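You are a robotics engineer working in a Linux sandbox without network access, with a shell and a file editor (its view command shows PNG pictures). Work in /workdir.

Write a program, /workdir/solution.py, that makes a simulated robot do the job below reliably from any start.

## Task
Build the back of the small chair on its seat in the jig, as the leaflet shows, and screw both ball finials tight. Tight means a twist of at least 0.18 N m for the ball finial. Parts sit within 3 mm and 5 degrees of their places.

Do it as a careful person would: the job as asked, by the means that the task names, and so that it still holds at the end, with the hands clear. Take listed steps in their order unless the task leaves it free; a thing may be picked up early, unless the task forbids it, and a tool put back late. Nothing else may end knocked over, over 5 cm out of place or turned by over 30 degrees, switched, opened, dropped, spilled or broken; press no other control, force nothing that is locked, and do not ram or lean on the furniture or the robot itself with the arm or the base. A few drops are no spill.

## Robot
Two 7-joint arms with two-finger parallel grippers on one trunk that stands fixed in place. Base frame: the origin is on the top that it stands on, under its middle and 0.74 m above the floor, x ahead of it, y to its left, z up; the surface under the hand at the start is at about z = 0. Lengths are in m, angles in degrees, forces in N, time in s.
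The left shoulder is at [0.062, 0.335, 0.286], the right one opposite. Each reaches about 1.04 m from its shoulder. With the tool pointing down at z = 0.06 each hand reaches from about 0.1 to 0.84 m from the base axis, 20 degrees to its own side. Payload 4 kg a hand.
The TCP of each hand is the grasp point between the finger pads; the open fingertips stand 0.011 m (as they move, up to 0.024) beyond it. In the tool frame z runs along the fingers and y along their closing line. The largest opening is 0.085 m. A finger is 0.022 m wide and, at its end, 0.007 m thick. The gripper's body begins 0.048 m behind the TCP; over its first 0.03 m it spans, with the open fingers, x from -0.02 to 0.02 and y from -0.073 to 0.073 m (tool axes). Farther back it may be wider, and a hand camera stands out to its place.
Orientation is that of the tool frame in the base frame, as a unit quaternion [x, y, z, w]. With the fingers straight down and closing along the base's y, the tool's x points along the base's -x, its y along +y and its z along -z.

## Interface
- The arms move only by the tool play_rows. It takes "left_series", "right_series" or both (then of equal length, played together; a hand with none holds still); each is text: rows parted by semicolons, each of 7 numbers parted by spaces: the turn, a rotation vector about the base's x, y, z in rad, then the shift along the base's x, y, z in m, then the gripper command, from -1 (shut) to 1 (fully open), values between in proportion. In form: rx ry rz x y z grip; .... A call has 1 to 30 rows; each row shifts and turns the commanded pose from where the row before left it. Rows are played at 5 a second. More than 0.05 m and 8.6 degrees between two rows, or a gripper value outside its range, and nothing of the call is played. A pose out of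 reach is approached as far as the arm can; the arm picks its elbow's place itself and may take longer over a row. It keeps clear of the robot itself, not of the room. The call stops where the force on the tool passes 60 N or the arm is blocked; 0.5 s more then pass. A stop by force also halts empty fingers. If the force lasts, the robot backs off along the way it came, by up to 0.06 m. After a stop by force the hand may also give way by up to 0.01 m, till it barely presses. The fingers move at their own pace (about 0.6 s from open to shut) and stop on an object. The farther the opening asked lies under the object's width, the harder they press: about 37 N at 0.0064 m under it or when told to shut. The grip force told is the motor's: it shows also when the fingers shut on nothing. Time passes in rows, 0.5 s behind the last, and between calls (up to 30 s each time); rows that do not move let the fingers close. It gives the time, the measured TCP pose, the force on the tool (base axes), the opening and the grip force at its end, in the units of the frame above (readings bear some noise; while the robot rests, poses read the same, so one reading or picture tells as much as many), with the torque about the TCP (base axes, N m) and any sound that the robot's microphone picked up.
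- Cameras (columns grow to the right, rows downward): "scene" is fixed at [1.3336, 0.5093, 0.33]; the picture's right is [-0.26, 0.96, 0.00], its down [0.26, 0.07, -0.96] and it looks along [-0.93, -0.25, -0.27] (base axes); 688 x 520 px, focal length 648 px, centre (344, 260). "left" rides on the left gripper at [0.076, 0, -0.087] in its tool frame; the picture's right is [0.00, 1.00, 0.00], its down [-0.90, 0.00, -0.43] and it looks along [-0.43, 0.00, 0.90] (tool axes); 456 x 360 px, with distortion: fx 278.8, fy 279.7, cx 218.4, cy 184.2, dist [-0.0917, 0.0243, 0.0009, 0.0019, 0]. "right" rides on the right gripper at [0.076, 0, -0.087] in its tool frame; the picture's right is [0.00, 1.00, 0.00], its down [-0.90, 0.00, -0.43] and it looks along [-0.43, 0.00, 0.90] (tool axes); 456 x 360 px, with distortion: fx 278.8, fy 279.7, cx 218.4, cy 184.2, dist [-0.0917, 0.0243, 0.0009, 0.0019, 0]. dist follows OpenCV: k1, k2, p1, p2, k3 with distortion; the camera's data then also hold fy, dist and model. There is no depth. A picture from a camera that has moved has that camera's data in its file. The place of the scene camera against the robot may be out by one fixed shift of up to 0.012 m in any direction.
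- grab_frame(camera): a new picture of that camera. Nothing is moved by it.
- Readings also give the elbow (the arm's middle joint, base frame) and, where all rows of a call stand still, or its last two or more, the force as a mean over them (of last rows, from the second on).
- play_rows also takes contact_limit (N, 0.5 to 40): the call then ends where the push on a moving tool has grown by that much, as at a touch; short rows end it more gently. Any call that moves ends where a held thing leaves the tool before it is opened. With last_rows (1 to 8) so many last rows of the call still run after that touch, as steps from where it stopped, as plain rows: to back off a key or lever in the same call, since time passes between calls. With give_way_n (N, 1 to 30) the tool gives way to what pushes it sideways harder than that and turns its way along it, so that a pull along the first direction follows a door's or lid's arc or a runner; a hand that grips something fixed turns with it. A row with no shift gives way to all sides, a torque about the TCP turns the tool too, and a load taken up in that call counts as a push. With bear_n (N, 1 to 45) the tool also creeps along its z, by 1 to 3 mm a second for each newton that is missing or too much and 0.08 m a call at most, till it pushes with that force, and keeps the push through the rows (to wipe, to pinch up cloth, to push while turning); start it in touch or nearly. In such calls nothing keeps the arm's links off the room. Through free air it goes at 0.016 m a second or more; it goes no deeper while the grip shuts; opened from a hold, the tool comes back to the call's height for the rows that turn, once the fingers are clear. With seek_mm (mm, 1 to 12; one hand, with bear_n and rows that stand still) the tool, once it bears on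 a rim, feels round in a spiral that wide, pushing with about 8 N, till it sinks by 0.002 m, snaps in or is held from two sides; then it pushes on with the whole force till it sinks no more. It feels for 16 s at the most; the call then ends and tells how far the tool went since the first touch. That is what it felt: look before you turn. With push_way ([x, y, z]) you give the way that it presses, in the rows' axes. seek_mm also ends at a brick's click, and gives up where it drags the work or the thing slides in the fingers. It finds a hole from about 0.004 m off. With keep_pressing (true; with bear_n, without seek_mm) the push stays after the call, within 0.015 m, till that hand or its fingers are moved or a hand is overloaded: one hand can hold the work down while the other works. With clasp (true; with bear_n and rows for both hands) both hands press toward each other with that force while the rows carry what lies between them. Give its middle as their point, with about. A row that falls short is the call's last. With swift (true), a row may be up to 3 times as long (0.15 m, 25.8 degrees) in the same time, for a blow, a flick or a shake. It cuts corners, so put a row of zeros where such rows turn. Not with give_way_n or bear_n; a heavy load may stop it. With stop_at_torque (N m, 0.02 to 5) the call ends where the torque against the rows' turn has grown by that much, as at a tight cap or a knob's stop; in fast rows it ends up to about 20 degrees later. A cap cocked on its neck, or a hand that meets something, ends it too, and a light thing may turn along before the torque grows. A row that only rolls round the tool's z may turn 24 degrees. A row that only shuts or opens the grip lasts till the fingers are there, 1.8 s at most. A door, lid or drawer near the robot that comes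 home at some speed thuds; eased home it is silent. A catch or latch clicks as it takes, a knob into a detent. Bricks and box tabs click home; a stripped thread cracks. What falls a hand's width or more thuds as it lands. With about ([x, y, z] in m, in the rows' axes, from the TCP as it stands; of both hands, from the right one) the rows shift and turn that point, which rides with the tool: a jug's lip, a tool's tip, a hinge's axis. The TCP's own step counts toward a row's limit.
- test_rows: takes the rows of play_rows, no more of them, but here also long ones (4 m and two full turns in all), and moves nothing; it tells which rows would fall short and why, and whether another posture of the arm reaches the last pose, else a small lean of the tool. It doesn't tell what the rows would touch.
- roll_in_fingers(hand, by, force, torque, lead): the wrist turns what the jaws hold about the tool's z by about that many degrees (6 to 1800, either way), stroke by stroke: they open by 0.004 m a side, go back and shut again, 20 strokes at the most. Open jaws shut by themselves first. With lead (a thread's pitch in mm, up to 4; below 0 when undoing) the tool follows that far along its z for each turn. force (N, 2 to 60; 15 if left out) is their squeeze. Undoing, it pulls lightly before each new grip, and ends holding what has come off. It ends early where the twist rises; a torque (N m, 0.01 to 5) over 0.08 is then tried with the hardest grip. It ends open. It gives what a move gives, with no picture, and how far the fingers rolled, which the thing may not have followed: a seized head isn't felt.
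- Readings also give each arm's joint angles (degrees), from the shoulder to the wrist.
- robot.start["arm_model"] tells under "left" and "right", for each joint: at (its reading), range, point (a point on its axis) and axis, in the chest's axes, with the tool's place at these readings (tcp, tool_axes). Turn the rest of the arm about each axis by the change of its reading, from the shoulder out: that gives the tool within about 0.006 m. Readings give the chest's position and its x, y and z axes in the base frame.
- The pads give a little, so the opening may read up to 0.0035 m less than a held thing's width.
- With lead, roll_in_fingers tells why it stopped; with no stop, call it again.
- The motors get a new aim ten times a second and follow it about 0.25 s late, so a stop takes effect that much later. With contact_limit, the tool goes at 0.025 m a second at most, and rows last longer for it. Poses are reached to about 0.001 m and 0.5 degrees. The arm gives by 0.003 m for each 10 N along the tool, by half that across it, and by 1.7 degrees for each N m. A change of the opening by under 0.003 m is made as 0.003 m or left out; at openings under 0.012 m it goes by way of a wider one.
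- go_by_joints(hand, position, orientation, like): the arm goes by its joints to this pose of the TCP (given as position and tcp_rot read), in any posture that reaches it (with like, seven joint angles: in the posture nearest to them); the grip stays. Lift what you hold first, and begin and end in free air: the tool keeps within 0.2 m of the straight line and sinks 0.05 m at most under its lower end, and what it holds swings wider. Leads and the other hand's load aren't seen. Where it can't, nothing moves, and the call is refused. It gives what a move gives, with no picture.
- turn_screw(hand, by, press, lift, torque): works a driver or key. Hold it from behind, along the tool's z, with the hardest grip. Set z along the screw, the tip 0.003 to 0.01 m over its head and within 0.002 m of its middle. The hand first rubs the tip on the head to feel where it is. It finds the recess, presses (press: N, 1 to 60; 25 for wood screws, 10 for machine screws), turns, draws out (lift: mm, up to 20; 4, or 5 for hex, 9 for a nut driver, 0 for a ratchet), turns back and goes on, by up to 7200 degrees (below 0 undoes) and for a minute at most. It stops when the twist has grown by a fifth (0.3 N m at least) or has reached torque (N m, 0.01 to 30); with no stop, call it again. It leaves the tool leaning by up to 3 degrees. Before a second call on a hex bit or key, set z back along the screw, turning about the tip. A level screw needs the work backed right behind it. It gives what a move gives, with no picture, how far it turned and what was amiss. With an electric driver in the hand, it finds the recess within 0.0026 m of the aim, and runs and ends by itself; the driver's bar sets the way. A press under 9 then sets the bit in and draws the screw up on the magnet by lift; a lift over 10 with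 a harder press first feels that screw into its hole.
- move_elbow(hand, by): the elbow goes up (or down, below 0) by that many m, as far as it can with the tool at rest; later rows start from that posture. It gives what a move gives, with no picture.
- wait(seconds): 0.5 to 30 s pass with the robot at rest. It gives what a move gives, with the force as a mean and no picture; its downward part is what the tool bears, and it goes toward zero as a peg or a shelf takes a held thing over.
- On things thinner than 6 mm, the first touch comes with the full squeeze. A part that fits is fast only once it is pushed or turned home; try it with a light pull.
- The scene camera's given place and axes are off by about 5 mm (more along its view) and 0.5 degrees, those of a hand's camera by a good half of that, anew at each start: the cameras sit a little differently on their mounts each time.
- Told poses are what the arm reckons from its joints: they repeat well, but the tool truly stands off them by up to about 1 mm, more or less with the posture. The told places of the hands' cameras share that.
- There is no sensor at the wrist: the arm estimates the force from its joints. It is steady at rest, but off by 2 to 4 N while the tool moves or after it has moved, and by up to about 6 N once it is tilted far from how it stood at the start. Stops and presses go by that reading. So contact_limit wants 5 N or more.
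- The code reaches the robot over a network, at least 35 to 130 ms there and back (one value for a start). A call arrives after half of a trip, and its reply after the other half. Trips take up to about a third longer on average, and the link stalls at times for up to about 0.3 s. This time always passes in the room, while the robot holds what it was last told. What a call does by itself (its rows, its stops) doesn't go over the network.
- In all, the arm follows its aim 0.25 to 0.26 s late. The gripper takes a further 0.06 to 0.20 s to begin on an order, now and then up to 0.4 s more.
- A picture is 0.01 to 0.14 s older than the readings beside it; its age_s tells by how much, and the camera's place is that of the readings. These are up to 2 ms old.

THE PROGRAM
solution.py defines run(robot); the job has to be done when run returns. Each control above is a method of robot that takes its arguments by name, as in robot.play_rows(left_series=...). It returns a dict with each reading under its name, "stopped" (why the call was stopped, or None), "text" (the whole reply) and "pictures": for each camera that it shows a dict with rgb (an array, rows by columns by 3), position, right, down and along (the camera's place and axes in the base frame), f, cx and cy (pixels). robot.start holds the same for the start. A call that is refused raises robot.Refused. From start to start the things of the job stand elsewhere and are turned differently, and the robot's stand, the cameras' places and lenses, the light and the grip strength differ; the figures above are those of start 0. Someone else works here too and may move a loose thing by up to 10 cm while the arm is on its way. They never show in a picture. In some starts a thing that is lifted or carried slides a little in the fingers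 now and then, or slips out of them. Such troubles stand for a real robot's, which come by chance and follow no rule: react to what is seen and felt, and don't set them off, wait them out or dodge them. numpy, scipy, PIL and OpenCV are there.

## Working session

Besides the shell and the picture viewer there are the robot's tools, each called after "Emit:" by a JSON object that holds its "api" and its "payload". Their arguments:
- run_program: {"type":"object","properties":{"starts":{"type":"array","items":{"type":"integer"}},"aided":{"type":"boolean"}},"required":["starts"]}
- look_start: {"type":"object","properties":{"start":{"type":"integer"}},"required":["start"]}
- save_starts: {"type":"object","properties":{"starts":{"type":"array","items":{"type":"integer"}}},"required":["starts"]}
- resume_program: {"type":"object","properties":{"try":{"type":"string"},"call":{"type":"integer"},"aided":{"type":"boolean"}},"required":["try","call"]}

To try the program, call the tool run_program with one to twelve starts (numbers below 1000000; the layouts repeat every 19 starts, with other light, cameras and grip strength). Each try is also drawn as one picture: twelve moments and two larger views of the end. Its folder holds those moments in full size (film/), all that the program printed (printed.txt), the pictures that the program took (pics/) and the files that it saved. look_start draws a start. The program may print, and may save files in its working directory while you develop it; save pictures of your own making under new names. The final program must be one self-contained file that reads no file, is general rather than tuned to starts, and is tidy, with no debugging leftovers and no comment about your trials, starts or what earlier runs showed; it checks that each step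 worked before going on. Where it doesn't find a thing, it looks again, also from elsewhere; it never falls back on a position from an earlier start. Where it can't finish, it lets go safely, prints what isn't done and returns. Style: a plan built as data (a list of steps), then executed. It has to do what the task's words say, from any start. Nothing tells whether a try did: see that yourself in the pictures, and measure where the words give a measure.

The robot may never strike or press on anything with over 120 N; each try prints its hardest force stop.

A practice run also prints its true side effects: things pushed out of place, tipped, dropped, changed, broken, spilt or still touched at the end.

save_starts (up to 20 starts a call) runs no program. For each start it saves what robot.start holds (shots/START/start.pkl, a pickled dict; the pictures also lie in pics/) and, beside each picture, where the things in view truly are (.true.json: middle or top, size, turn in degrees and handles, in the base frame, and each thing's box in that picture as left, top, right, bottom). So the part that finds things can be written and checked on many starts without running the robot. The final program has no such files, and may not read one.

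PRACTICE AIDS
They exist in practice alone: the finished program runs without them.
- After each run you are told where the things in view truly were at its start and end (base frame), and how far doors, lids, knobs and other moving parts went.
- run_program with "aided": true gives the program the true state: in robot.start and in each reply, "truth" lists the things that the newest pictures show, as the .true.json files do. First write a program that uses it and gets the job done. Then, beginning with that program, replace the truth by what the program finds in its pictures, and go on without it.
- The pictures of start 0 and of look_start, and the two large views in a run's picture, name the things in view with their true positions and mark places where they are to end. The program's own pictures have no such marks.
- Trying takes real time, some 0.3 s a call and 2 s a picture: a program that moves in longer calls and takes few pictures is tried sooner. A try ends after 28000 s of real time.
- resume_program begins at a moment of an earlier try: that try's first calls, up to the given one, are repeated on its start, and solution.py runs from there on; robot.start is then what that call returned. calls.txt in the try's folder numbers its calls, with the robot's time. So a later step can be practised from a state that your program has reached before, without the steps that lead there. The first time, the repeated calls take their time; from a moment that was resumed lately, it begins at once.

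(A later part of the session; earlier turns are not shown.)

```bash
cd /workdir; sed -n 1,370p src/70_cell.py
```

```text
# ------------------------------------------------------------------------------- the work

# Where a part may be laid down for a new grasp, in mm in the jig's frame.
ON_SEAT = (0, -40, SEAT_TOP)
LAY_BYS = [(290, 0, 0), (290, 100, 0), (380, 0, 0), (0, 260, 0), ON_SEAT]

# Where a part is tried when it misses its hole: in mm across and along the closing line, the likeliest first.
# The second round tries the gaps of the first.
PECKS = [sorted(itertools.product(across, along), key=lambda at: math.hypot(at[0], 1.4 * at[1]))
         for across, along in (((0, 2.5, -2.5, 5, -5), (0, 2.5, -2.5)), ((1.25, -1.25, 3.75, -3.75),) * 2)]
ON_RIM = (0, 5.5)  # where it surely misses
SHALLOW = 0.03  # the holes are no deeper than this; the posts are taller
FINE = 1.5 * MM  # rows this short end a touch before a part slips in the fingers


class Part:
    """A part, at rest or in a hand. local is its pose in the tool frame while it is held."""

    def __init__(self, kind, pose, sure=False):
        self.kind, self.hand, self.local, self.built = kind, None, None, False
        self.misses = 0  # how often in a row it was looked for in vain
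        self.stuck = 0  # how often no way was found to move it
        self.fumbles = 0  # how often in a row the hand failed to pick it up
        self.nudges = 0  # how often it was pushed since it was last picked up
        self.leave(pose, sure)

    @property
    def pose(self):
        return self.hand.pose @ self.local if self.hand else self.rest

    def join(self, hand, local):
        self.hand, self.local, hand.load = hand, local, self

    def leave(self, pose, sure=False):
        """It rests here now; if that isn't sure, it is looked at before it is touched."""
        if self.kind.round and abs(pose[2, 2]) < 0.95:
            pose = frame(np.cross(Z, pose[:3, 2]), pose[:3, 2], pose[:3, 3])
        if self.hand:
            self.hand.load = None
        self.hand, self.rest, self.sure, self.lost_at = None, pose, sure, None

    def lose(self):
        spot = carry(self.pose, self.kind.solid.middle)
        self.leave(self.rest)
        self.lost_at = spot

    def off(self, goal):
        """How far it is from a goal: sideways, upward (at its worse end) and in angle."""
        goal = min(goal @ np.array(self.kind.alike), key=lambda pose: apart(pose, self.pose)[1])
        miss = carry(self.pose, self.kind.ends) - carry(goal, self.kind.ends)
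        angle = math.degrees(math.acos(min(self.pose[2, 2], 1))) if self.kind.round else apart(goal, self.pose)[1]
        return np.linalg.norm(miss.mean(0)[:2]), miss[np.argmax(np.abs(miss[:, 2])), 2], angle

    def sits(self, goal, thread=0.0):
        """Whether it is in its place, or has no more than its thread to go."""
        sideways, upward, angle = self.off(goal)
        return (sideways < (4.5 if thread else 3) * MM and angle < (12 if thread else 5)
                and -4.5 * MM < upward < 2.5 * MM + thread)


class Cell:
    """The robot and what it knows of its table."""

    def __init__(self, robot):
        self.robot, readings = robot, dict(robot.start)
        self.hands = self.left, self.right = [Hand(robot, readings, side) for side in ("left", "right")]
        self.body = [(TABLE, shift()), (MAST, shift()), *((COLUMN, shift(*hand.shoulder[:2])) for hand in self.hands)]
        self.fixtures, self.parts, self.shunned, self.unknown = [], [], [], [(UNKNOWN, shift())]
        self.table = self.jig = self.rack = self.lookout = self.taken = None
        self.wayside = shift(*self.right.shoulder[:2] + (0.34, -0.12), 0.4) @ turn(Z, -20) @ turn(X, 180)

    def things(self, *without):
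        return [*self.body, *self.fixtures, *((part.kind.solid, part.pose) for part in self.parts
                                              if part not in without and part.lost_at is None)]

    def other(self, hand):
        return self.right if hand is self.left else self.left

    def room(self, hand):
        return Room([*self.things(hand.load), *self.unknown, (self.other(hand).solid, self.other(hand).pose)])

    def hindrances(self, hand, part):
        """What a hand has to keep clear of when it goes for a part."""
        return [*self.things(part), (UPPER_ARM, shift(*self.other(hand).shoulder[:2]))]

    def stand(self, hand, part, pose, *extra):
        return Stand(hand, part.kind, pose, [*self.hindrances(hand, part), (ROUND_MAST, shift()), *extra], self.shunned)

    def travel(self, hand, *goals):
        """Bring a hand to the first goal that it can reach. If need be, the right arm makes way."""
        def arrives(doglegs):
            room = self.room(hand)
            return any(hand.go(goal, room, doglegs) for goal in goals)

        if abs(hand.read("joint angles")[2]) > 45 and not hand.load:
            hand.unwind(self.room(hand))
        if arrives(False):
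            return
        if hand is self.left and not self.right.load and apart(self.right.pose, self.wayside)[0] > 0.01:
            self.travel(self.right, self.wayside)
            if arrives(False):
                return
        if arrives(True):
            return
        hand.unwind(self.room(hand))
        if not (arrives(False) or arrives(True)):
            raise Setback(f"the {hand.side} hand finds no free way")

    # ------------------------------------------------------------------------ looking

    def look(self, hand):
        picture = hand.call("grab_frame", camera=hand.side)["pictures"][hand.side]
        return View(picture, hand.mount, hand.pose, [(each.solid, each.pose) for each in self.hands])

    def look_round(self, hand, points, distance, count, sought=None):
        views, whim = [], 0.4 * bool(sought and sought.misses)
        for _ in range(count):
            self.travel(hand, *hand.viewpoints(points, distance, self.room(hand), self.things(sought), views, whim)[:8])
            views.append(self.look(hand))
        return views

    def scan(self):
        """Pictures of all that the left arm reaches: from an outer arc, then straight down from an inner."""
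        self.travel(self.right, self.wayside)
        foot = self.left.shoulder * (1, 1, 0)
        eyes = [frame(heading(bearing - 90), 0.18 * heading(bearing) - Z, foot + 0.76 * heading(bearing) + 0.46 * Z)
                for bearing in (-12, 6, 24)]
        eyes += [frame(heading(bearing), -Z, foot + 0.48 * heading(bearing) + 0.54 * Z)
                 for bearing in range(38, -89, -21)]
        views = []
        for eye in eyes:
            self.travel(self.left, eye @ inverse(CAMERA))
            views.append(self.look(self.left))
        return views

    def survey(self):
        """Find the jig, the rack, the leaflet and the parts, and learn how the cameras sit."""
        self.fixtures, self.parts, self.unknown = [], [], [(UNKNOWN, shift())]
        views = self.scan()
        self.table = find_table(views)
        jig = find_footprint(views, JIG, 0.02, lambda view: view.wood, self.table)
        jig = best_fit(views, JIG, jig @ np.array(half_turns(4)), (10, 10, 0, 0, 0, 3), []).pose
        views += self.look_round(self.left, carry(jig, JIG.corners) + 0.03 * Z, 0.42, 4)
        jig = calibrate(views, jig, (5, 5, 0, 0, 0, 1))
        if jig.quality < 0.55:
            raise Setback("the jig with the seat is not to be seen")
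        self.jig = jig.pose
        self.fixtures.append((JIG, self.jig))
        self.find_rack(views)
        leaflet = find_footprint(views, LEAFLET, 0.0, lambda view: view.white, self.table, depth=0.04)
        self.fixtures.append((LEAFLET, fit(views, LEAFLET, leaflet, (10, 10, 0, 0, 0, 2), self.things()).pose))
        self.fixtures.append((BACKBOARD, self.jig @ shift(y=carry(inverse(self.jig), self.table.corners)[:, 1].max())))
        points = lattice(self.table.middle, max(self.table.high - self.table.middle), (0.008, 0.016), 4 * MM)
        for kind in (RAIL, CREST, FINIAL, FINIAL):
            found = self.search(views, kind, find_lumps(views, kind, points, self.table, self.things()))
            self.parts.append(Part(kind, found[0].pose if found else self.jig))
            if not found:
                self.parts[-1].lose()
        self.unknown = []
        self.post_lookout()

    def find_rack(self, views):
        def stocked(rack):
            return sum(merit(fit(views, kind.solid, rack @ pose, (1, 1, 0, 0, 0, 0), reaches=(3,)))
                       for kind, pose in RACK_HOLES)

        rack = find_footprint(views, RACK, 0.024, lambda view: view.white, self.table)
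        found = max((fit(views, RACK, rack @ quarter, (10, 10, 0, 0, 0, 3)) for quarter in half_turns(4)),
                    key=lambda each: stocked(each.pose))
        self.parts = [Part(kind, found.pose @ pose, sure=True) for kind, pose in RACK_HOLES]
        found = fit(views, RACK, found.pose, (2, 2, 0, 0, 0, 1), self.things())
        if found.quality < 0.55:
            raise Setback("the rack is not to be seen")
        self.rack = found.pose
        self.fixtures.append((RACK, self.rack))
        for part, (_, pose) in zip(self.parts, RACK_HOLES):
            part.rest = self.rack @ pose

    def post_lookout(self):
        """Find the right hand a place from which it sees the chair's back, and learn how its camera sits."""
        room, back = Room(self.things()), carry(self.jig, (0, 0.095, 0.17))
        for aside in sorted(range(-60, 61, 10), key=abs):
            sight = unit(self.jig[:3, :3] @ heading(90 + aside) - 0.36 * Z)
            self.lookout = frame(np.cross(Z, sight), sight, back - 0.4 * sight) @ turn(X, -8) @ inverse(CAMERA)
            if self.right.ease(self.lookout) > 18 and self.right.passes(room, [self.lookout], 0.03):
                break
        else:
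            raise Setback("the right hand has no place to watch from")
        self.stand_back()
        views = self.look_round(self.right, carry(self.jig, JIG.corners) + 0.03 * Z, 0.36, 2)
        self.travel(self.right, self.lookout)
        views.append(self.look(self.right))
        if calibrate(views, self.jig, [0] * 6).quality < 0.5:
            raise Setback("the right camera does not see the jig")

    def search(self, views, kind, clouds, guesses=(), misses=0):
        """Fits of a part of this kind to clouds of points and to guessed poses, the best first."""
        found = [best_fit(views, kind.solid, poses, [10] * 6, self.things())
                 for poses in [[guess] for guess in guesses] + [poses_in(kind, cloud) for cloud in clouds]]
        return sorted((each for each in found if each.quality > max(0.53 - 0.02 * misses, 0.47) and merit(each) > 12
                       and plausible(kind, each, self.things())), key=merit, reverse=True)

    def confirm(self, part, goal):
        """Look closely at where a part is thought to be. Tells whether it is there."""
        kind, solid = part.kind, part.kind.solid
        points = carry(part.pose, solid.skin[::len(solid.skin) // 40])
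        views = self.look_round(self.left, points, 0.17 + 0.4 * kind.length, 3, part)
        found = best_fit(views, solid, likenesses(kind, part.pose), [6] * 3 + [10] * 3, self.things(part))
        enough = 0.45 if Part(kind, found.pose).sits(goal) else max(0.6 - 0.03 * part.misses, 0.48)
        if not (found.quality > enough and found.count > 0.6 * kind.length / solid.spacing
                and plausible(kind, found, self.things(part))):
            part.misses += 1
            part.lose()
            return False
        part.leave(found.pose, sure=True)
        part.misses = 0
        flat = bedded(kind, part.pose, [(TABLE, shift()), (JIG, self.jig), (RACK, self.rack)])
        if abs(carry(flat - part.pose, solid.middle)[2]) < 4 * MM:
            lying = fit(views, solid, flat, (2, 2, 0, 0, 0, 3), self.things(part), shift(*carry(flat, solid.middle)))
            if lying.quality > found.quality - 0.15:
                part.leave(lying.pose, sure=True)
        return True

    def sightings(self, part, spot):
        """Views and the clouds in them that may be a lost part: round a spot, about the chair, all over the table."""
        kind, views = part.kind, []
        circle = np.array([heading(bearing) for bearing in range(0, 360, 30)])
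        back = carry(self.jig, np.array(box(np.linspace(-120, 120, 4), (60, 130), (50, 120))) * MM)
        for targets, distance in ((spot * (1, 1, 0) + 0.03 * Z + 0.13 * circle, 0.4), (back, 0.33)):
            views += self.look_round(self.left, targets, distance, 4, part)
            points = lattice(targets.mean(0), 0.3, np.arange(0.004, 0.29 if kind.dark else 0.16, 0.004), 4 * MM)
            rods = [] if kind.dark else find_rods(views, kind, targets.mean(0), self.jig, self.things())
            yield views, find_lumps(views, kind, points, self.table, self.things()) + rods
        views = self.scan()
        points = lattice(self.table.middle, max(self.table.high - self.table.middle),
                         np.arange(0.005, 0.06, 0.005), 5 * MM)
        yield views, find_lumps(views, kind, points, self.table, self.things())

    def locate(self, part, goal):
        """Find a part, where it was or elsewhere."""
        self.travel(self.right, self.wayside)
        if part.lost_at is None and self.confirm(part, goal):
            return
        spot, guesses = part.lost_at, [part.rest, goal]
        for views, clouds in self.sightings(part, spot):
            tried = []
            for found in self.search(views, part.kind, clouds, guesses, part.misses):
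                if len(tried) < 2 and all(Part(part.kind, found.pose).off(pose)[0] > 0.02 for pose in tried):
                    tried.append(found.pose)
                    part.leave(found.pose)
                    with suppress(Setback):
                        if self.confirm(part, goal):
                            return
                    part.lost_at = spot
        part.misses += 1
        raise Setback(f"the {part.kind.name} is nowhere to be seen")

    def watch(self, part):
        """See with both cameras whether a part has slid or swung in the fingers, by more than they may err."""
        tool, kind = part.hand.pose, part.kind
        down = unit(tool[:3, :3] @ (-tool[2, :3] * (1, 0, 1)))
        guesses = [shift(*down * slide * MM) @ part.pose for slide in range(-5, 50, 5)]
        pose, quality, _ = best_fit([*map(self.look, self.hands)], kind.solid, guesses, (4, 0, 4, 0, 3, 0),
                                    self.things(part), tool @ place(0, 0, 12), (6, 4, 3, 2, 2))
        if kind is FINIAL:  # it hardly shows but in the hand's own camera, which can't tell its distance
            sight = unit(carry(pose, kind.solid.middle) - carry(tool, CAMERA[:3, 3]))
            pose = shift(*sight * (carry(part.pose - pose, kind.solid.middle) @ sight)) @ pose
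        moves = carry(pose, kind.ends) - carry(part.pose, kind.ends)
        slide = down * (moves.mean(0) @ down)
        if quality > 0.5 and np.linalg.norm(moves - slide, axis=1).max() > 4 * MM:
            part.local = inverse(tool) @ pose
        elif quality > 0.5 and np.linalg.norm(slide) > 3 * MM:
            part.local = inverse(tool) @ shift(*slide) @ part.pose

    def inspect(self, part, goal, thread=0.0):
        """See where a part is that was left at its goal: at a glance, and closely if there is any doubt."""
        self.travel(self.right, self.lookout)
        guesses = [raised(goal, height * MM) for height in (0, 5, 10)]
        found = best_fit([self.look(self.right), self.look(self.left)], part.kind.solid, guesses,
                         (0.5, 0.5, 4, 0.5, 0.5, 0.5), self.things(part), reaches=(4, 3, 2, 2))
        if found.quality > 0.48:
            part.leave(found.pose, sure=True)
        if not (part.sure and part.sits(goal, thread)):
            self.locate(part, goal)

    # ----------------------------------------------------------------------- handling

    def withdraw(self, hand):
        """Go straight up till the fingers are free to open, and open them."""
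        room = self.room(hand)
        for height in np.arange(0.04, 0.3, 0.02):
            high = hand.lifted(hand.aim, hand.aim[2, 3] + height)
            if room.clear(gripper(OPEN), high, 15 * MM):
                break
        hand.move(high, 0.015)
        hand.jaws(OPEN)

    def shut_on(self, hand, part, hold):
        """Close the fingers on a part. They centre and align it, but for what lies in the pads' plane."""
        miss = inverse(hand.pose) @ hold.tool
        hand.jaws(max(hold.grasp.width - 10, 0))  # no farther: the fingertips come forward as they close
        if not -6.5 < hand.width - hold.grasp.width < 4:
            hand.jaws(hold.opening)
            if not part.hand:
                part.lose()
            raise Setback(f"the fingers did not close on the {part.kind.name} as they should")
        hand.opening = 0
        return shift(miss[0, 3], 0, miss[2, 3]) @ turn(Y * miss[0, 2]) @ inverse(hold.grasp.pose)

    def reach_for(self, hand, part, hold):
        """Bring the open fingers round a part, after a last look that it is still there."""
        hand.jaws(hold.opening)
        self.travel(hand, raised(hold.tool, HOVER))
        part.sure = False
        found = fit([self.look(hand)], part.kind.solid, hold.pose, (1, 1, 0.3, 0.3, 0.3, 0.3), self.things(part))
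        if found.count > 15 and (found.quality < 0.4 or apart(found.pose, hold.pose)[0] > 3.5 * MM):
            raise Setback(f"the {part.kind.name} is no longer where it was")
        hand.settle(raised(hold.tool, HOVER), 12 * MM * Z)
        hand.feel(raised(hand.aim, hold.tool[2, 3] - hand.pose[2, 3]), 8)
        if hand.pose[2, 3] - hold.tool[2, 3] > 3 * MM:
            raise Setback(f"the fingers met something over the {part.kind.name}")

    def draw_out(self, hand, part):
        """If a part that was just grasped lies under something, pull it out from there."""
        def clear(poses):
            return all(room.clear(part.kind.solid, pose @ part.local, 2 * MM) for pose in poses)

        room, low, heights = Room(self.hindrances(hand, part)), raised(hand.aim, 8 * MM), np.arange(1, 19) * 0.015
        if clear(raised(low, height) for height in heights):
            return
        for run, bearing in itertools.product(np.arange(0.03, 0.17, 0.02), range(0, 360, 20)):
            path = between(low, shift(*run * heading(bearing)) @ low, 0.01)
            above = [raised(path[-1], height) for height in heights]
            if hand.ease(np.array(path)).min() > 0 and clear(path + above) and hand.passes(room, path + above, MM):
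                hand.move(low)
                hand.feel(shift(*0.01 * heading(bearing)) @ path[-1], 10)
                return

    def pick(self, hand, part, hold):
        part.fumbles += 1
        self.reach_for(hand, part, hold)
        part.join(hand, self.shut_on(hand, part, hold))
        self.taken, part.fumbles, part.nudges = hold, 0, 0
        if hold.lead and 0.94 < part.pose[2, 2] < 0.999:  # cocked in a hole, it would lift what it stands in
            foot = shift(*part.pose[:3, 3] + 6 * MM * Z)
            hand.feel(foot @ turn(np.cross(part.pose[:3, 2], Z)) @ inverse(foot) @ hand.aim, 10)
        if not hold.lead:
            self.draw_out(hand, part)
        hand.move(raised(hand.aim, hold.lead + 0.02), 0.008)

    def lower(self, hand, part, hold, aside):
        """Bring a held part down, so far aside of its goal, till it bears. Tells how high it then stands."""
        def height():
            return part.pose[2, 3] - hold.pose[2, 3]

        tool = hold.pose @ inverse(part.local)
        tool[:3, 3] += (aside[0] * np.cross(tool[:3, 1], Z) + aside[1] * tool[:3, 1]) * MM
        over = hand.lifted(tool, tool[2, 3] + hold.lead + min(height() + 4 * MM, HOVER))
        hand.move(raised(hand.aim, over[2, 3] - hand.aim[2, 3]), 0.008)
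        hand.move(over)
        hand.settle(over, part.local[:3, 3])
        hand.feel(raised(hand.aim, -height() - 0.012), *((9, 0.003) if hold.lead > SHALLOW else (6, FINE)))
        if aside is not ON_RIM and 0 < hold.lead < SHALLOW and height() > 1.5 * MM:
            if part.kind is POST:  # held so near its foot, it doesn't swing when it drags
                hand.seek()
            elif height() < hold.lead - 1.2 * MM:
                hand.feel(raised(hand.aim, -height() - 2 * MM), 10, FINE)
        if aside is not ON_RIM and hold.lead and height() < -8 * MM:
            raise Setback(f"the {part.kind.name} finds nothing to bear on")
        return height()
```

```bash
cd /workdir; sed -n 371,720p src/70_cell.py; cat src/80_plan.py
```

```text
    def insert(self, hand, part, hold, pecks):
        """Peck round till a part goes in. Each touch on the rim of a shallow hole tells anew how it is held."""
        if not 0 < hold.lead < SHALLOW:
            return any(self.lower(hand, part, hold, aside) < 5 * MM or not hold.lead for aside in pecks)
        for aside in [ON_RIM, *(pecks[:1] if part.kind is POST else pecks), pecks[0]]:
            height = self.lower(hand, part, hold, aside)
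            if height < -0.5 * hold.lead:  # it went down beside what it is to stand on
                continue
            if aside is not ON_RIM and height < 0.3 * hold.lead:
                return True
            part.local = inverse(hand.pose) @ raised(part.pose, hold.lead - height)
        return False

    def carry_low(self, hand, part, hold):
        """Carry a part low to beside its goal, so that a slip is no long fall.

        What can roll goes behind the jig, away from the table's edge, if there is room.
        """
        def stop(along, back):
            beside = shift(*self.jig[:3, :3] @ (along, back, 0)) @ hold.pose @ inverse(part.local)
            poses = [raised(beside, foot - there[2]) for foot in np.arange(0.05, min(there[2] + 0.02, 0.14), 0.01)]
            return next((pose for pose in poses if hand.ease(pose) > 0 and hand.passes(
                room, raised([pose] * 6, np.arange(6) * 0.04), 14 * MM, SAG)), None)

        here, there = carry(inverse(self.jig), [part.pose[:3, 3], hold.pose[:3, 3]])
        room, corner = self.room(hand), math.copysign(0.21 + part.kind.size[0] / 4, here[0]) - there[0]
        lanes = [[stop(0, -0.12)]]
        if abs(here[0]) > 0.19 or here[1] > there[1]:
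            lanes = [[stop(corner, back), stop(0, back)] for back in [0.09] * part.kind.round + [-0.12]]
        for pose in min(lanes, key=lambda lane: lane[-1] is None):
            if pose is not None:
                hand.go(pose, room)

    def put(self, hand, part, hold, watched=False):
        """Set a held part down, or push it home, and let it go."""
        for pecks in PECKS:
            tool = hold.pose @ inverse(part.local)
            self.travel(hand, hand.lifted(tool, tool[2, 3] + hold.lead + HOVER))
            if watched:
                self.travel(self.right, self.lookout)
                self.watch(part)
            if self.insert(hand, part, hold, pecks):
                break
        else:
            raise Setback(f"the {part.kind.name} does not go in")
        part.leave(hold.pose)
        hand.jaws(hold.opening)
        self.withdraw(hand)

    def free_holes(self, part):
        """The poses that the rack has free for a part."""
        room = Room([thing for thing in self.things(part) if thing[0] is not RACK])
        return [self.rack @ pose for kind, pose in RACK_HOLES
                if kind is part.kind and room.clear(kind.solid, self.rack @ pose, 2 * MM)]

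    def lay_bys(self, part, lying, spot):
        """The poses in which a part, turned like this, lies clear at a spot on the table or the seat."""
        solid, room = part.kind.solid, Room(self.things(part))
        lying = lying @ shift(*-solid.middle)
        lying = raised(lying, -carry(lying, solid.corners)[:, 2].min())
        poses = [self.jig @ place(*spot) @ yaw @ lying for yaw in half_turns(12)]
        return [pose for pose in poses if room.clear(solid, raised(pose, 0.011), 0.01) and (
            np.abs(carry(inverse(self.jig) @ pose, solid.corners)[:, 1]).max() < 0.13 if spot is ON_SEAT
            else self.table.within(carry(pose, solid.corners), -0.04).all())]

    def detour(self, hand, part, end):
        """This hand's way to a stand from which the left can take a part on: a hole in the rack, or a lay-by."""
        start, lying = self.stand(hand, part, part.pose), laid_flat(part.kind, part.pose)
        holes = [self.stand(self.left, part, pose) for pose in self.free_holes(part)]
        way, least = NO_ROUTE, np.inf
        for poses in itertools.chain([self.free_holes(part)], (self.lay_bys(part, lying, spot) for spot in LAY_BYS)):
            for pose in poses:
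                first = route(start, self.stand(hand, part, pose), least)
                if first.take:
                    stop = self.stand(self.left, part, pose)
                    onward = min(route(stop, stand, least - first.cost).cost + extra for stand, extra in
                                 [(end, 0)] + [(hole, 10) for hole in holes if not stop.lead])
                    if first.cost + onward < least:
                        way, least = first, first.cost + onward
            if least < 14:
                break
        return way

    def awkwardness(self, part, pose):
        """The cost of the likeliest hold that either hand has on a part at this pose."""
        holds = (next(self.stand(hand, part, pose).ranked(), None) for hand in self.hands)
        return min((hold.cost for hold in holds if hold), default=20)

    def shoves(self, part):
        """The ways and lengths by which a part may be pushed, each with its worth: it is to end in the open.

        The more pushes were in vain, the longer is the next.
        """
        kind, solid, things = part.kind, part.kind.solid, self.things(part)
        room, vain = Room(things), min(part.nudges, 3)
        skins = np.vstack([skin for *_, skin in room.things])
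        skins = skins[np.linalg.norm((skins - part.pose[:3, 3])[:, :2], axis=1) < 0.3 + kind.length]
        foot, before = carry(part.pose, solid.middle) * (1, 1, 0), openness(kind, part.pose, skins)
        foot += lowest(solid, part.pose) * Z
        bearings = [*azimuth(part.pose[:3, :3] @ kind.axis) + np.array([0, 180]),
                    *azimuth(self.jig[:3, 0]) + np.arange(0, 360, 30)]
        for way in map(heading, bearings):
            for run in np.arange(0.0075, 0.22, 0.0075):
                moved, spot = shift(*way * run) @ part.pose, foot[None] + way * run
                if not room.clear(solid, raised(moved, MM), -2 * MM):
                    break
                if (round(run / 0.0075) % 2 == 0 and self.table.within(spot + 0.05 * Z, -0.06)
                        and (gain := openness(kind, moved, skins) - before) >= -0.003 * vain):
                    worth = 8 * gain + 0.3 * inside(things, spot, 3 * MM)[0] - 2 * abs(run - 0.03 - 0.015 * vain)
                    cornered = max(carry(inverse(self.jig), spot)[0, 1] - 0.25, 0)  # behind the leaflet's front
                    yield worth - 4 * cornered - 0.02 * self.awkwardness(part, moved), way, run

    def strokes(self, part):
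        """Strokes of shut fingers that move a part, the best first: pushes from behind it, and drags from its top.

        Each is given by the hand, whether it is a drag, the poses at its ends, and how far it shifts the part.
        The more strokes were in vain, the more say has chance.
        """
        def rank(option):
            (worth, _, _), station, drag, hand = option
            flaws = 0.3 * bool(station) + 0.2 * drag + 0.1 * (hand is self.right)
            return flaws - worth - (0.05 + 0.15 * min(part.nudges, 3)) * RANDOM.random()

        solid, fist = part.kind.solid, gripper(0)
        rooms, alone = {hand: Room(self.hindrances(hand, part)) for hand in self.hands}, Room([(solid, part.pose)])
        feet = carry(part.pose, np.linspace(*part.kind.ends, 9)[[4, 1, 7]]) * (1, 1, 0)
        feet += (lowest(solid, part.pose) + 3 * MM) * Z
        options = sorted(itertools.product(self.shoves(part), range(len(feet)), (False, True), self.hands), key=rank)
        for ((_, way, run), station, drag, hand), lean, (aside, behind), yaw in itertools.product(
                options, (0, 30, 55), ((0, 8), (5, 16), (-5, 2)), half_turns(4)):
            tool = frame(way, -Z, (0, 0, 0)) @ turn(Y, -lean if drag else lean) @ yaw
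            spot = feet[station] + (-behind * way if drag else aside * np.cross(Z, way)) * MM
            tool[:3, 3] = spot - lowest(fist, tool)
            if hand.ease(tool) < 0 or alone.clear(fist, tool, 0):
                continue
            track = (shift(*(Z if drag else -way) * back) @ tool for back in itertools.count(0, 0.004))
            end = shift(*way * run) @ next(pose for pose in track if alone.clear(fist, pose, 0))
            for start in itertools.islice(track, 2 if drag else 20):
                if all(each.clear(fist, raised(start, height), margin * MM)
                       for height in np.arange(0, 0.25, 0.02) for each, margin in ((alone, 3), (rooms[hand], 1))):
                    path = between(start, end, 0.01)
                    if (hand.ease(np.array([raised(start, HOVER), *path])).min() > 0
                            and not any(much_alike(start, other) for other in self.shunned)
                            and all(rooms[hand].clear(fist, pose, MM) for pose in path)):
                        yield hand, drag, start, end, way * run
                    break

    def nudge(self, part):
        """Move a part that no grasp fits toward the open. A stroke that can't be begun is shunned from then on."""
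        stroke = next(self.strokes(part), None)
        part.sure, part.fumbles, part.nudges = False, 0, part.nudges + 1
        if not stroke:
            part.stuck += 1
            if part.stuck > 1:  # what was taken for it may be something else
                part.lose()
            raise Setback(f"there is no way to grasp the {part.kind.name}")
        hand, drag, start, end, moved = stroke
        with self.trying(start):
            if hand is self.right:
                self.stand_back()
            hand.jaws(0)
            self.travel(hand, raised(start, HOVER))
            hand.settle(raised(start, HOVER), fingertip(0) * MM * Z)
            hand.feel(raised(hand.aim, -HOVER - 0.03 * drag), 8)
            if hand.pose[2, 3] > start[2, 3] + 4 * MM:
                raise Setback(f"the fingers do not get at the {part.kind.name}")
        end = shift(*(end - start)[:2, 3]) @ hand.aim
        if drag:
            hand.play(between(hand.aim, end, 0.005), bear_n=10, push_way=[0, 0, -1])
            hand.play([raised(hand.aim, 0.02)])
        else:
            hand.feel(end, 15)
            hand.feel(shift(*(start - hand.aim)[:2, 3]) @ hand.aim, 12)
        part.leave(shift(*moved) @ part.pose)
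        self.withdraw(hand)

    def roll_over(self, part):
        """Turn a fallen rail by a quarter toward upright: the right hand takes it over and sets it down."""
        kind, (giver, taker) = part.kind, self.hands
        lying = turn(X, 90) if part.pose[2, 2] < -0.7 else shift()
        takes = self.stand(giver, part, part.pose).varied()
        gives = [hold for pose in self.lay_bys(part, lying, ON_SEAT) for hold in self.stand(taker, part, pose).varied()]
        room, spots = Room(self.things(part)), [carry(self.jig, (0, -0.1, z)) for z in (0.17, 0.25)]
        for take, give in sorted(itertools.product(takes, gives), key=lambda pair: pair[0].cost + pair[1].cost):
            first, second = take.grasp, give.grasp
            if abs(first.pose[:3, 2] @ second.pose[:3, 2]) > 0.3 or not all(
                    Room([(gripper(first.width + 30), first.pose @ shift(z=-away))]).clear(
                        gripper(OPEN), second.pose @ shift(z=-back), 8 * MM)
                    for away, back in ((0, 0), (0, 0.03), (0, 0.06), (0.03, 0), (0.06, 0))):
                continue
            for pose in meetings(giver, taker, first, second, spots):
                if room.clear(kind.solid, pose, 0.04) and all(
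                        room.clear(gripper(OPEN), pose @ grasp.pose, 0.02) for grasp in (first, second)):
                    self.hand_over(part, take, pose, give)
                    return True
        return False

    def hand_over(self, part, take, meeting, give):
        giver, taker = self.hands
        self.pick(giver, part, take)
        self.travel(giver, meeting @ take.grasp.pose)
        self.travel(taker, meeting @ give.grasp.pose @ shift(z=-0.07))
        self.watch(part)
        taker.move(part.pose @ give.grasp.pose @ shift(z=-0.045))
        if taker.feel(part.pose @ give.grasp.pose, 8):
            raise Setback(f"the right hand met the {part.kind.name} too early")
        local = self.shut_on(taker, part, give._replace(pose=part.pose, opening=OPEN))
        giver.load = None
        part.join(taker, local)
        self.taken = give
        giver.jaws(min(take.grasp.width + 30, OPEN))
        giver.move(giver.aim @ shift(z=-0.07), 0.015)
        giver.jaws(OPEN)
        self.stand_back()
        self.put(taker, part, give)

    def stand_back(self):
        self.travel(self.left, self.left.home(45))

    @contextmanager
    def trying(self, tool):
        """If what follows fails, other than by a slip, this pose of the tool is shunned from then on."""
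        try:
            yield
        except Setback as setback:
            if not isinstance(setback, Slip):
                self.shunned.append(tool)
            raise

    def shift_part(self, hand, part, way, watched=False):
        with self.trying(way.take.tool):
            self.pick(hand, part, way.take)
        with self.trying(way.give.tool):
            if watched:
                self.carry_low(hand, part, way.give)
            self.put(hand, part, way.give, watched)

    def bring(self, part, goal):
        """Take a part to its goal, or, where no grasp serves at both ends, a step nearer."""
        if part.fumbles > 2:
            self.nudge(part)
            return False
        start = self.stand(self.left, part, part.pose, (self.right.solid, self.right.pose))
        end = self.stand(self.left, part, goal, (self.right.solid, self.lookout))
        way = route(start, end)
        if way.take:
            self.shift_part(self.left, part, way, watched=True)
            return True
        self.travel(self.right, self.wayside)
        if part.kind.axis[0] and part.pose[2, 2] < 0.7 and self.roll_over(part):
            return False
        for hand in self.hands:
            way = self.detour(hand, part, end)
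            if way.take:
                if hand is self.right:
                    self.stand_back()
                self.shift_part(hand, part, way)
                return False
        self.nudge(part)
        return False

    def set_in(self, part, goal, thread=0.0):
        """Get a part to sit at its goal, or by its thread's length over it."""
        for moves in itertools.count():
            if not part.sure:
                self.locate(part, goal)
            if part.sits(goal, thread):
                return
            if moves == 6:
                raise Setback(f"the {part.kind.name} does not come to sit in its place")
            if self.bring(part, raised(goal, thread)):
                self.inspect(part, goal, thread)

    # -------------------------------------------------------------------------- steps

    def next_part(self, kind, goal):
        """The loose part of this kind that is to be found again, or else the nearest. A stuck one may wait."""
        return min((part for part in self.parts if part.kind is kind and not part.built),
                   key=lambda part: (part.stuck, part.lost_at is None, apart(part.pose, goal)[0]))

    def build(self, kind, spot):
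        goal = self.jig @ place(*spot)
        part = self.next_part(kind, goal)
        self.set_in(part, goal)
        part.leave(goal, sure=True)
        part.built = True

    def screw_on(self, kind, spot, thread):
        goal, hand = self.jig @ place(*spot), self.left
        part = self.next_part(kind, goal)
        self.set_in(part, goal, thread * MM)
        hold = next(self.stand(hand, part, raised(goal, np.clip(part.off(goal)[1], 0, thread * MM))).ranked(), None)
        if not hold:
            raise Setback(f"the {kind.name} is out of reach")
        with self.trying(hold.tool):
            self.reach_for(hand, part, hold)
            tight = hand.screw()
            hand.jaws(hold.opening)
            self.withdraw(hand)
            self.inspect(part, goal)
            if not (tight and part.sits(goal)):
                raise Setback(f"the {kind.name} is not tight")
        part.leave(goal, sure=True)
        part.built = True

    def check(self):
        """Look the whole back over once more."""
        self.travel(self.right, self.wayside)
        ends = np.vstack([carry(part.pose, part.kind.ends) for part in self.parts])
        views = self.look_round(self.left, ends, 0.38, 3)
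        for part in self.parts:
            found = fit(views, part.kind.solid, part.pose, (1, 1, 3, 1, 1, 1), self.things(part))
            if found.quality < 0.42 or not Part(part.kind, found.pose).sits(part.pose):
                raise Setback(f"a {part.kind.name} is not seen in its place")

    def let_go(self):
        """Empty the hands safely: what they hold goes back to where it came from, or down till it touches."""
        for hand in self.hands:
            part = hand.load
            try:
                if part:
                    self.put(hand, part, self.taken)
            except (Setback, self.robot.Refused):
                if hand.load:
                    part.lose()
                    hand.feel(raised(hand.aim, -0.3), 8)
                    hand.jaws(round(hand.width) + 10)
            if hand.opening < OPEN:
                self.withdraw(hand)


# ------------------------------------------------------------------------------- the plan

Step = namedtuple("Step", "title action arguments")

# A part's spot is that of its foot in the jig's frame; for a finial, its thread's length follows. All in mm.
PLAN = [
    Step("find the jig and the parts", Cell.survey, ()),
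    Step("first post", Cell.build, (POST, (125, 95, 19))),
    Step("second post", Cell.build, (POST, (-125, 95, 19))),
    Step("lower rail", Cell.build, (RAIL, (0, 95, 71))),
    Step("first spindle", Cell.build, (SPINDLE, (88, 95, 79))),
    Step("second spindle", Cell.build, (SPINDLE, (52, 95, 79))),
    Step("third spindle", Cell.build, (SPINDLE, (-52, 95, 79))),
    Step("fourth spindle", Cell.build, (SPINDLE, (-88, 95, 79))),
    Step("splat", Cell.build, (SPLAT, (0, 95, 79))),
    Step("crest rail", Cell.build, (CREST, (0, 95, 212))),
    Step("first finial", Cell.screw_on, (FINIAL, (125, 95, 242), 6)),
    Step("second finial", Cell.screw_on, (FINIAL, (-125, 95, 242), 6)),
    Step("look the back over", Cell.check, ()),
]
ATTEMPTS = 12


def carry_out(cell, step):
    for _ in range(ATTEMPTS):
        try:
            cell.let_go()
            step.action(cell, *step.arguments)
            print(f"done: {step.title}")
            return True
        except (Setback, cell.robot.Refused) as setback:
            print(f"{step.title}: {setback}")
    return False


def run(robot):
    cell = Cell(robot)
    left_over = list(itertools.dropwhile(lambda step: carry_out(cell, step), PLAN))
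    if left_over:
        print("not done:", ", ".join(step.title for step in left_over))
    try:
        cell.let_go()
        cell.travel(cell.right, cell.wayside)
    except (Setback, robot.Refused) as setback:
        print(f"clearing the hands: {setback}")
```

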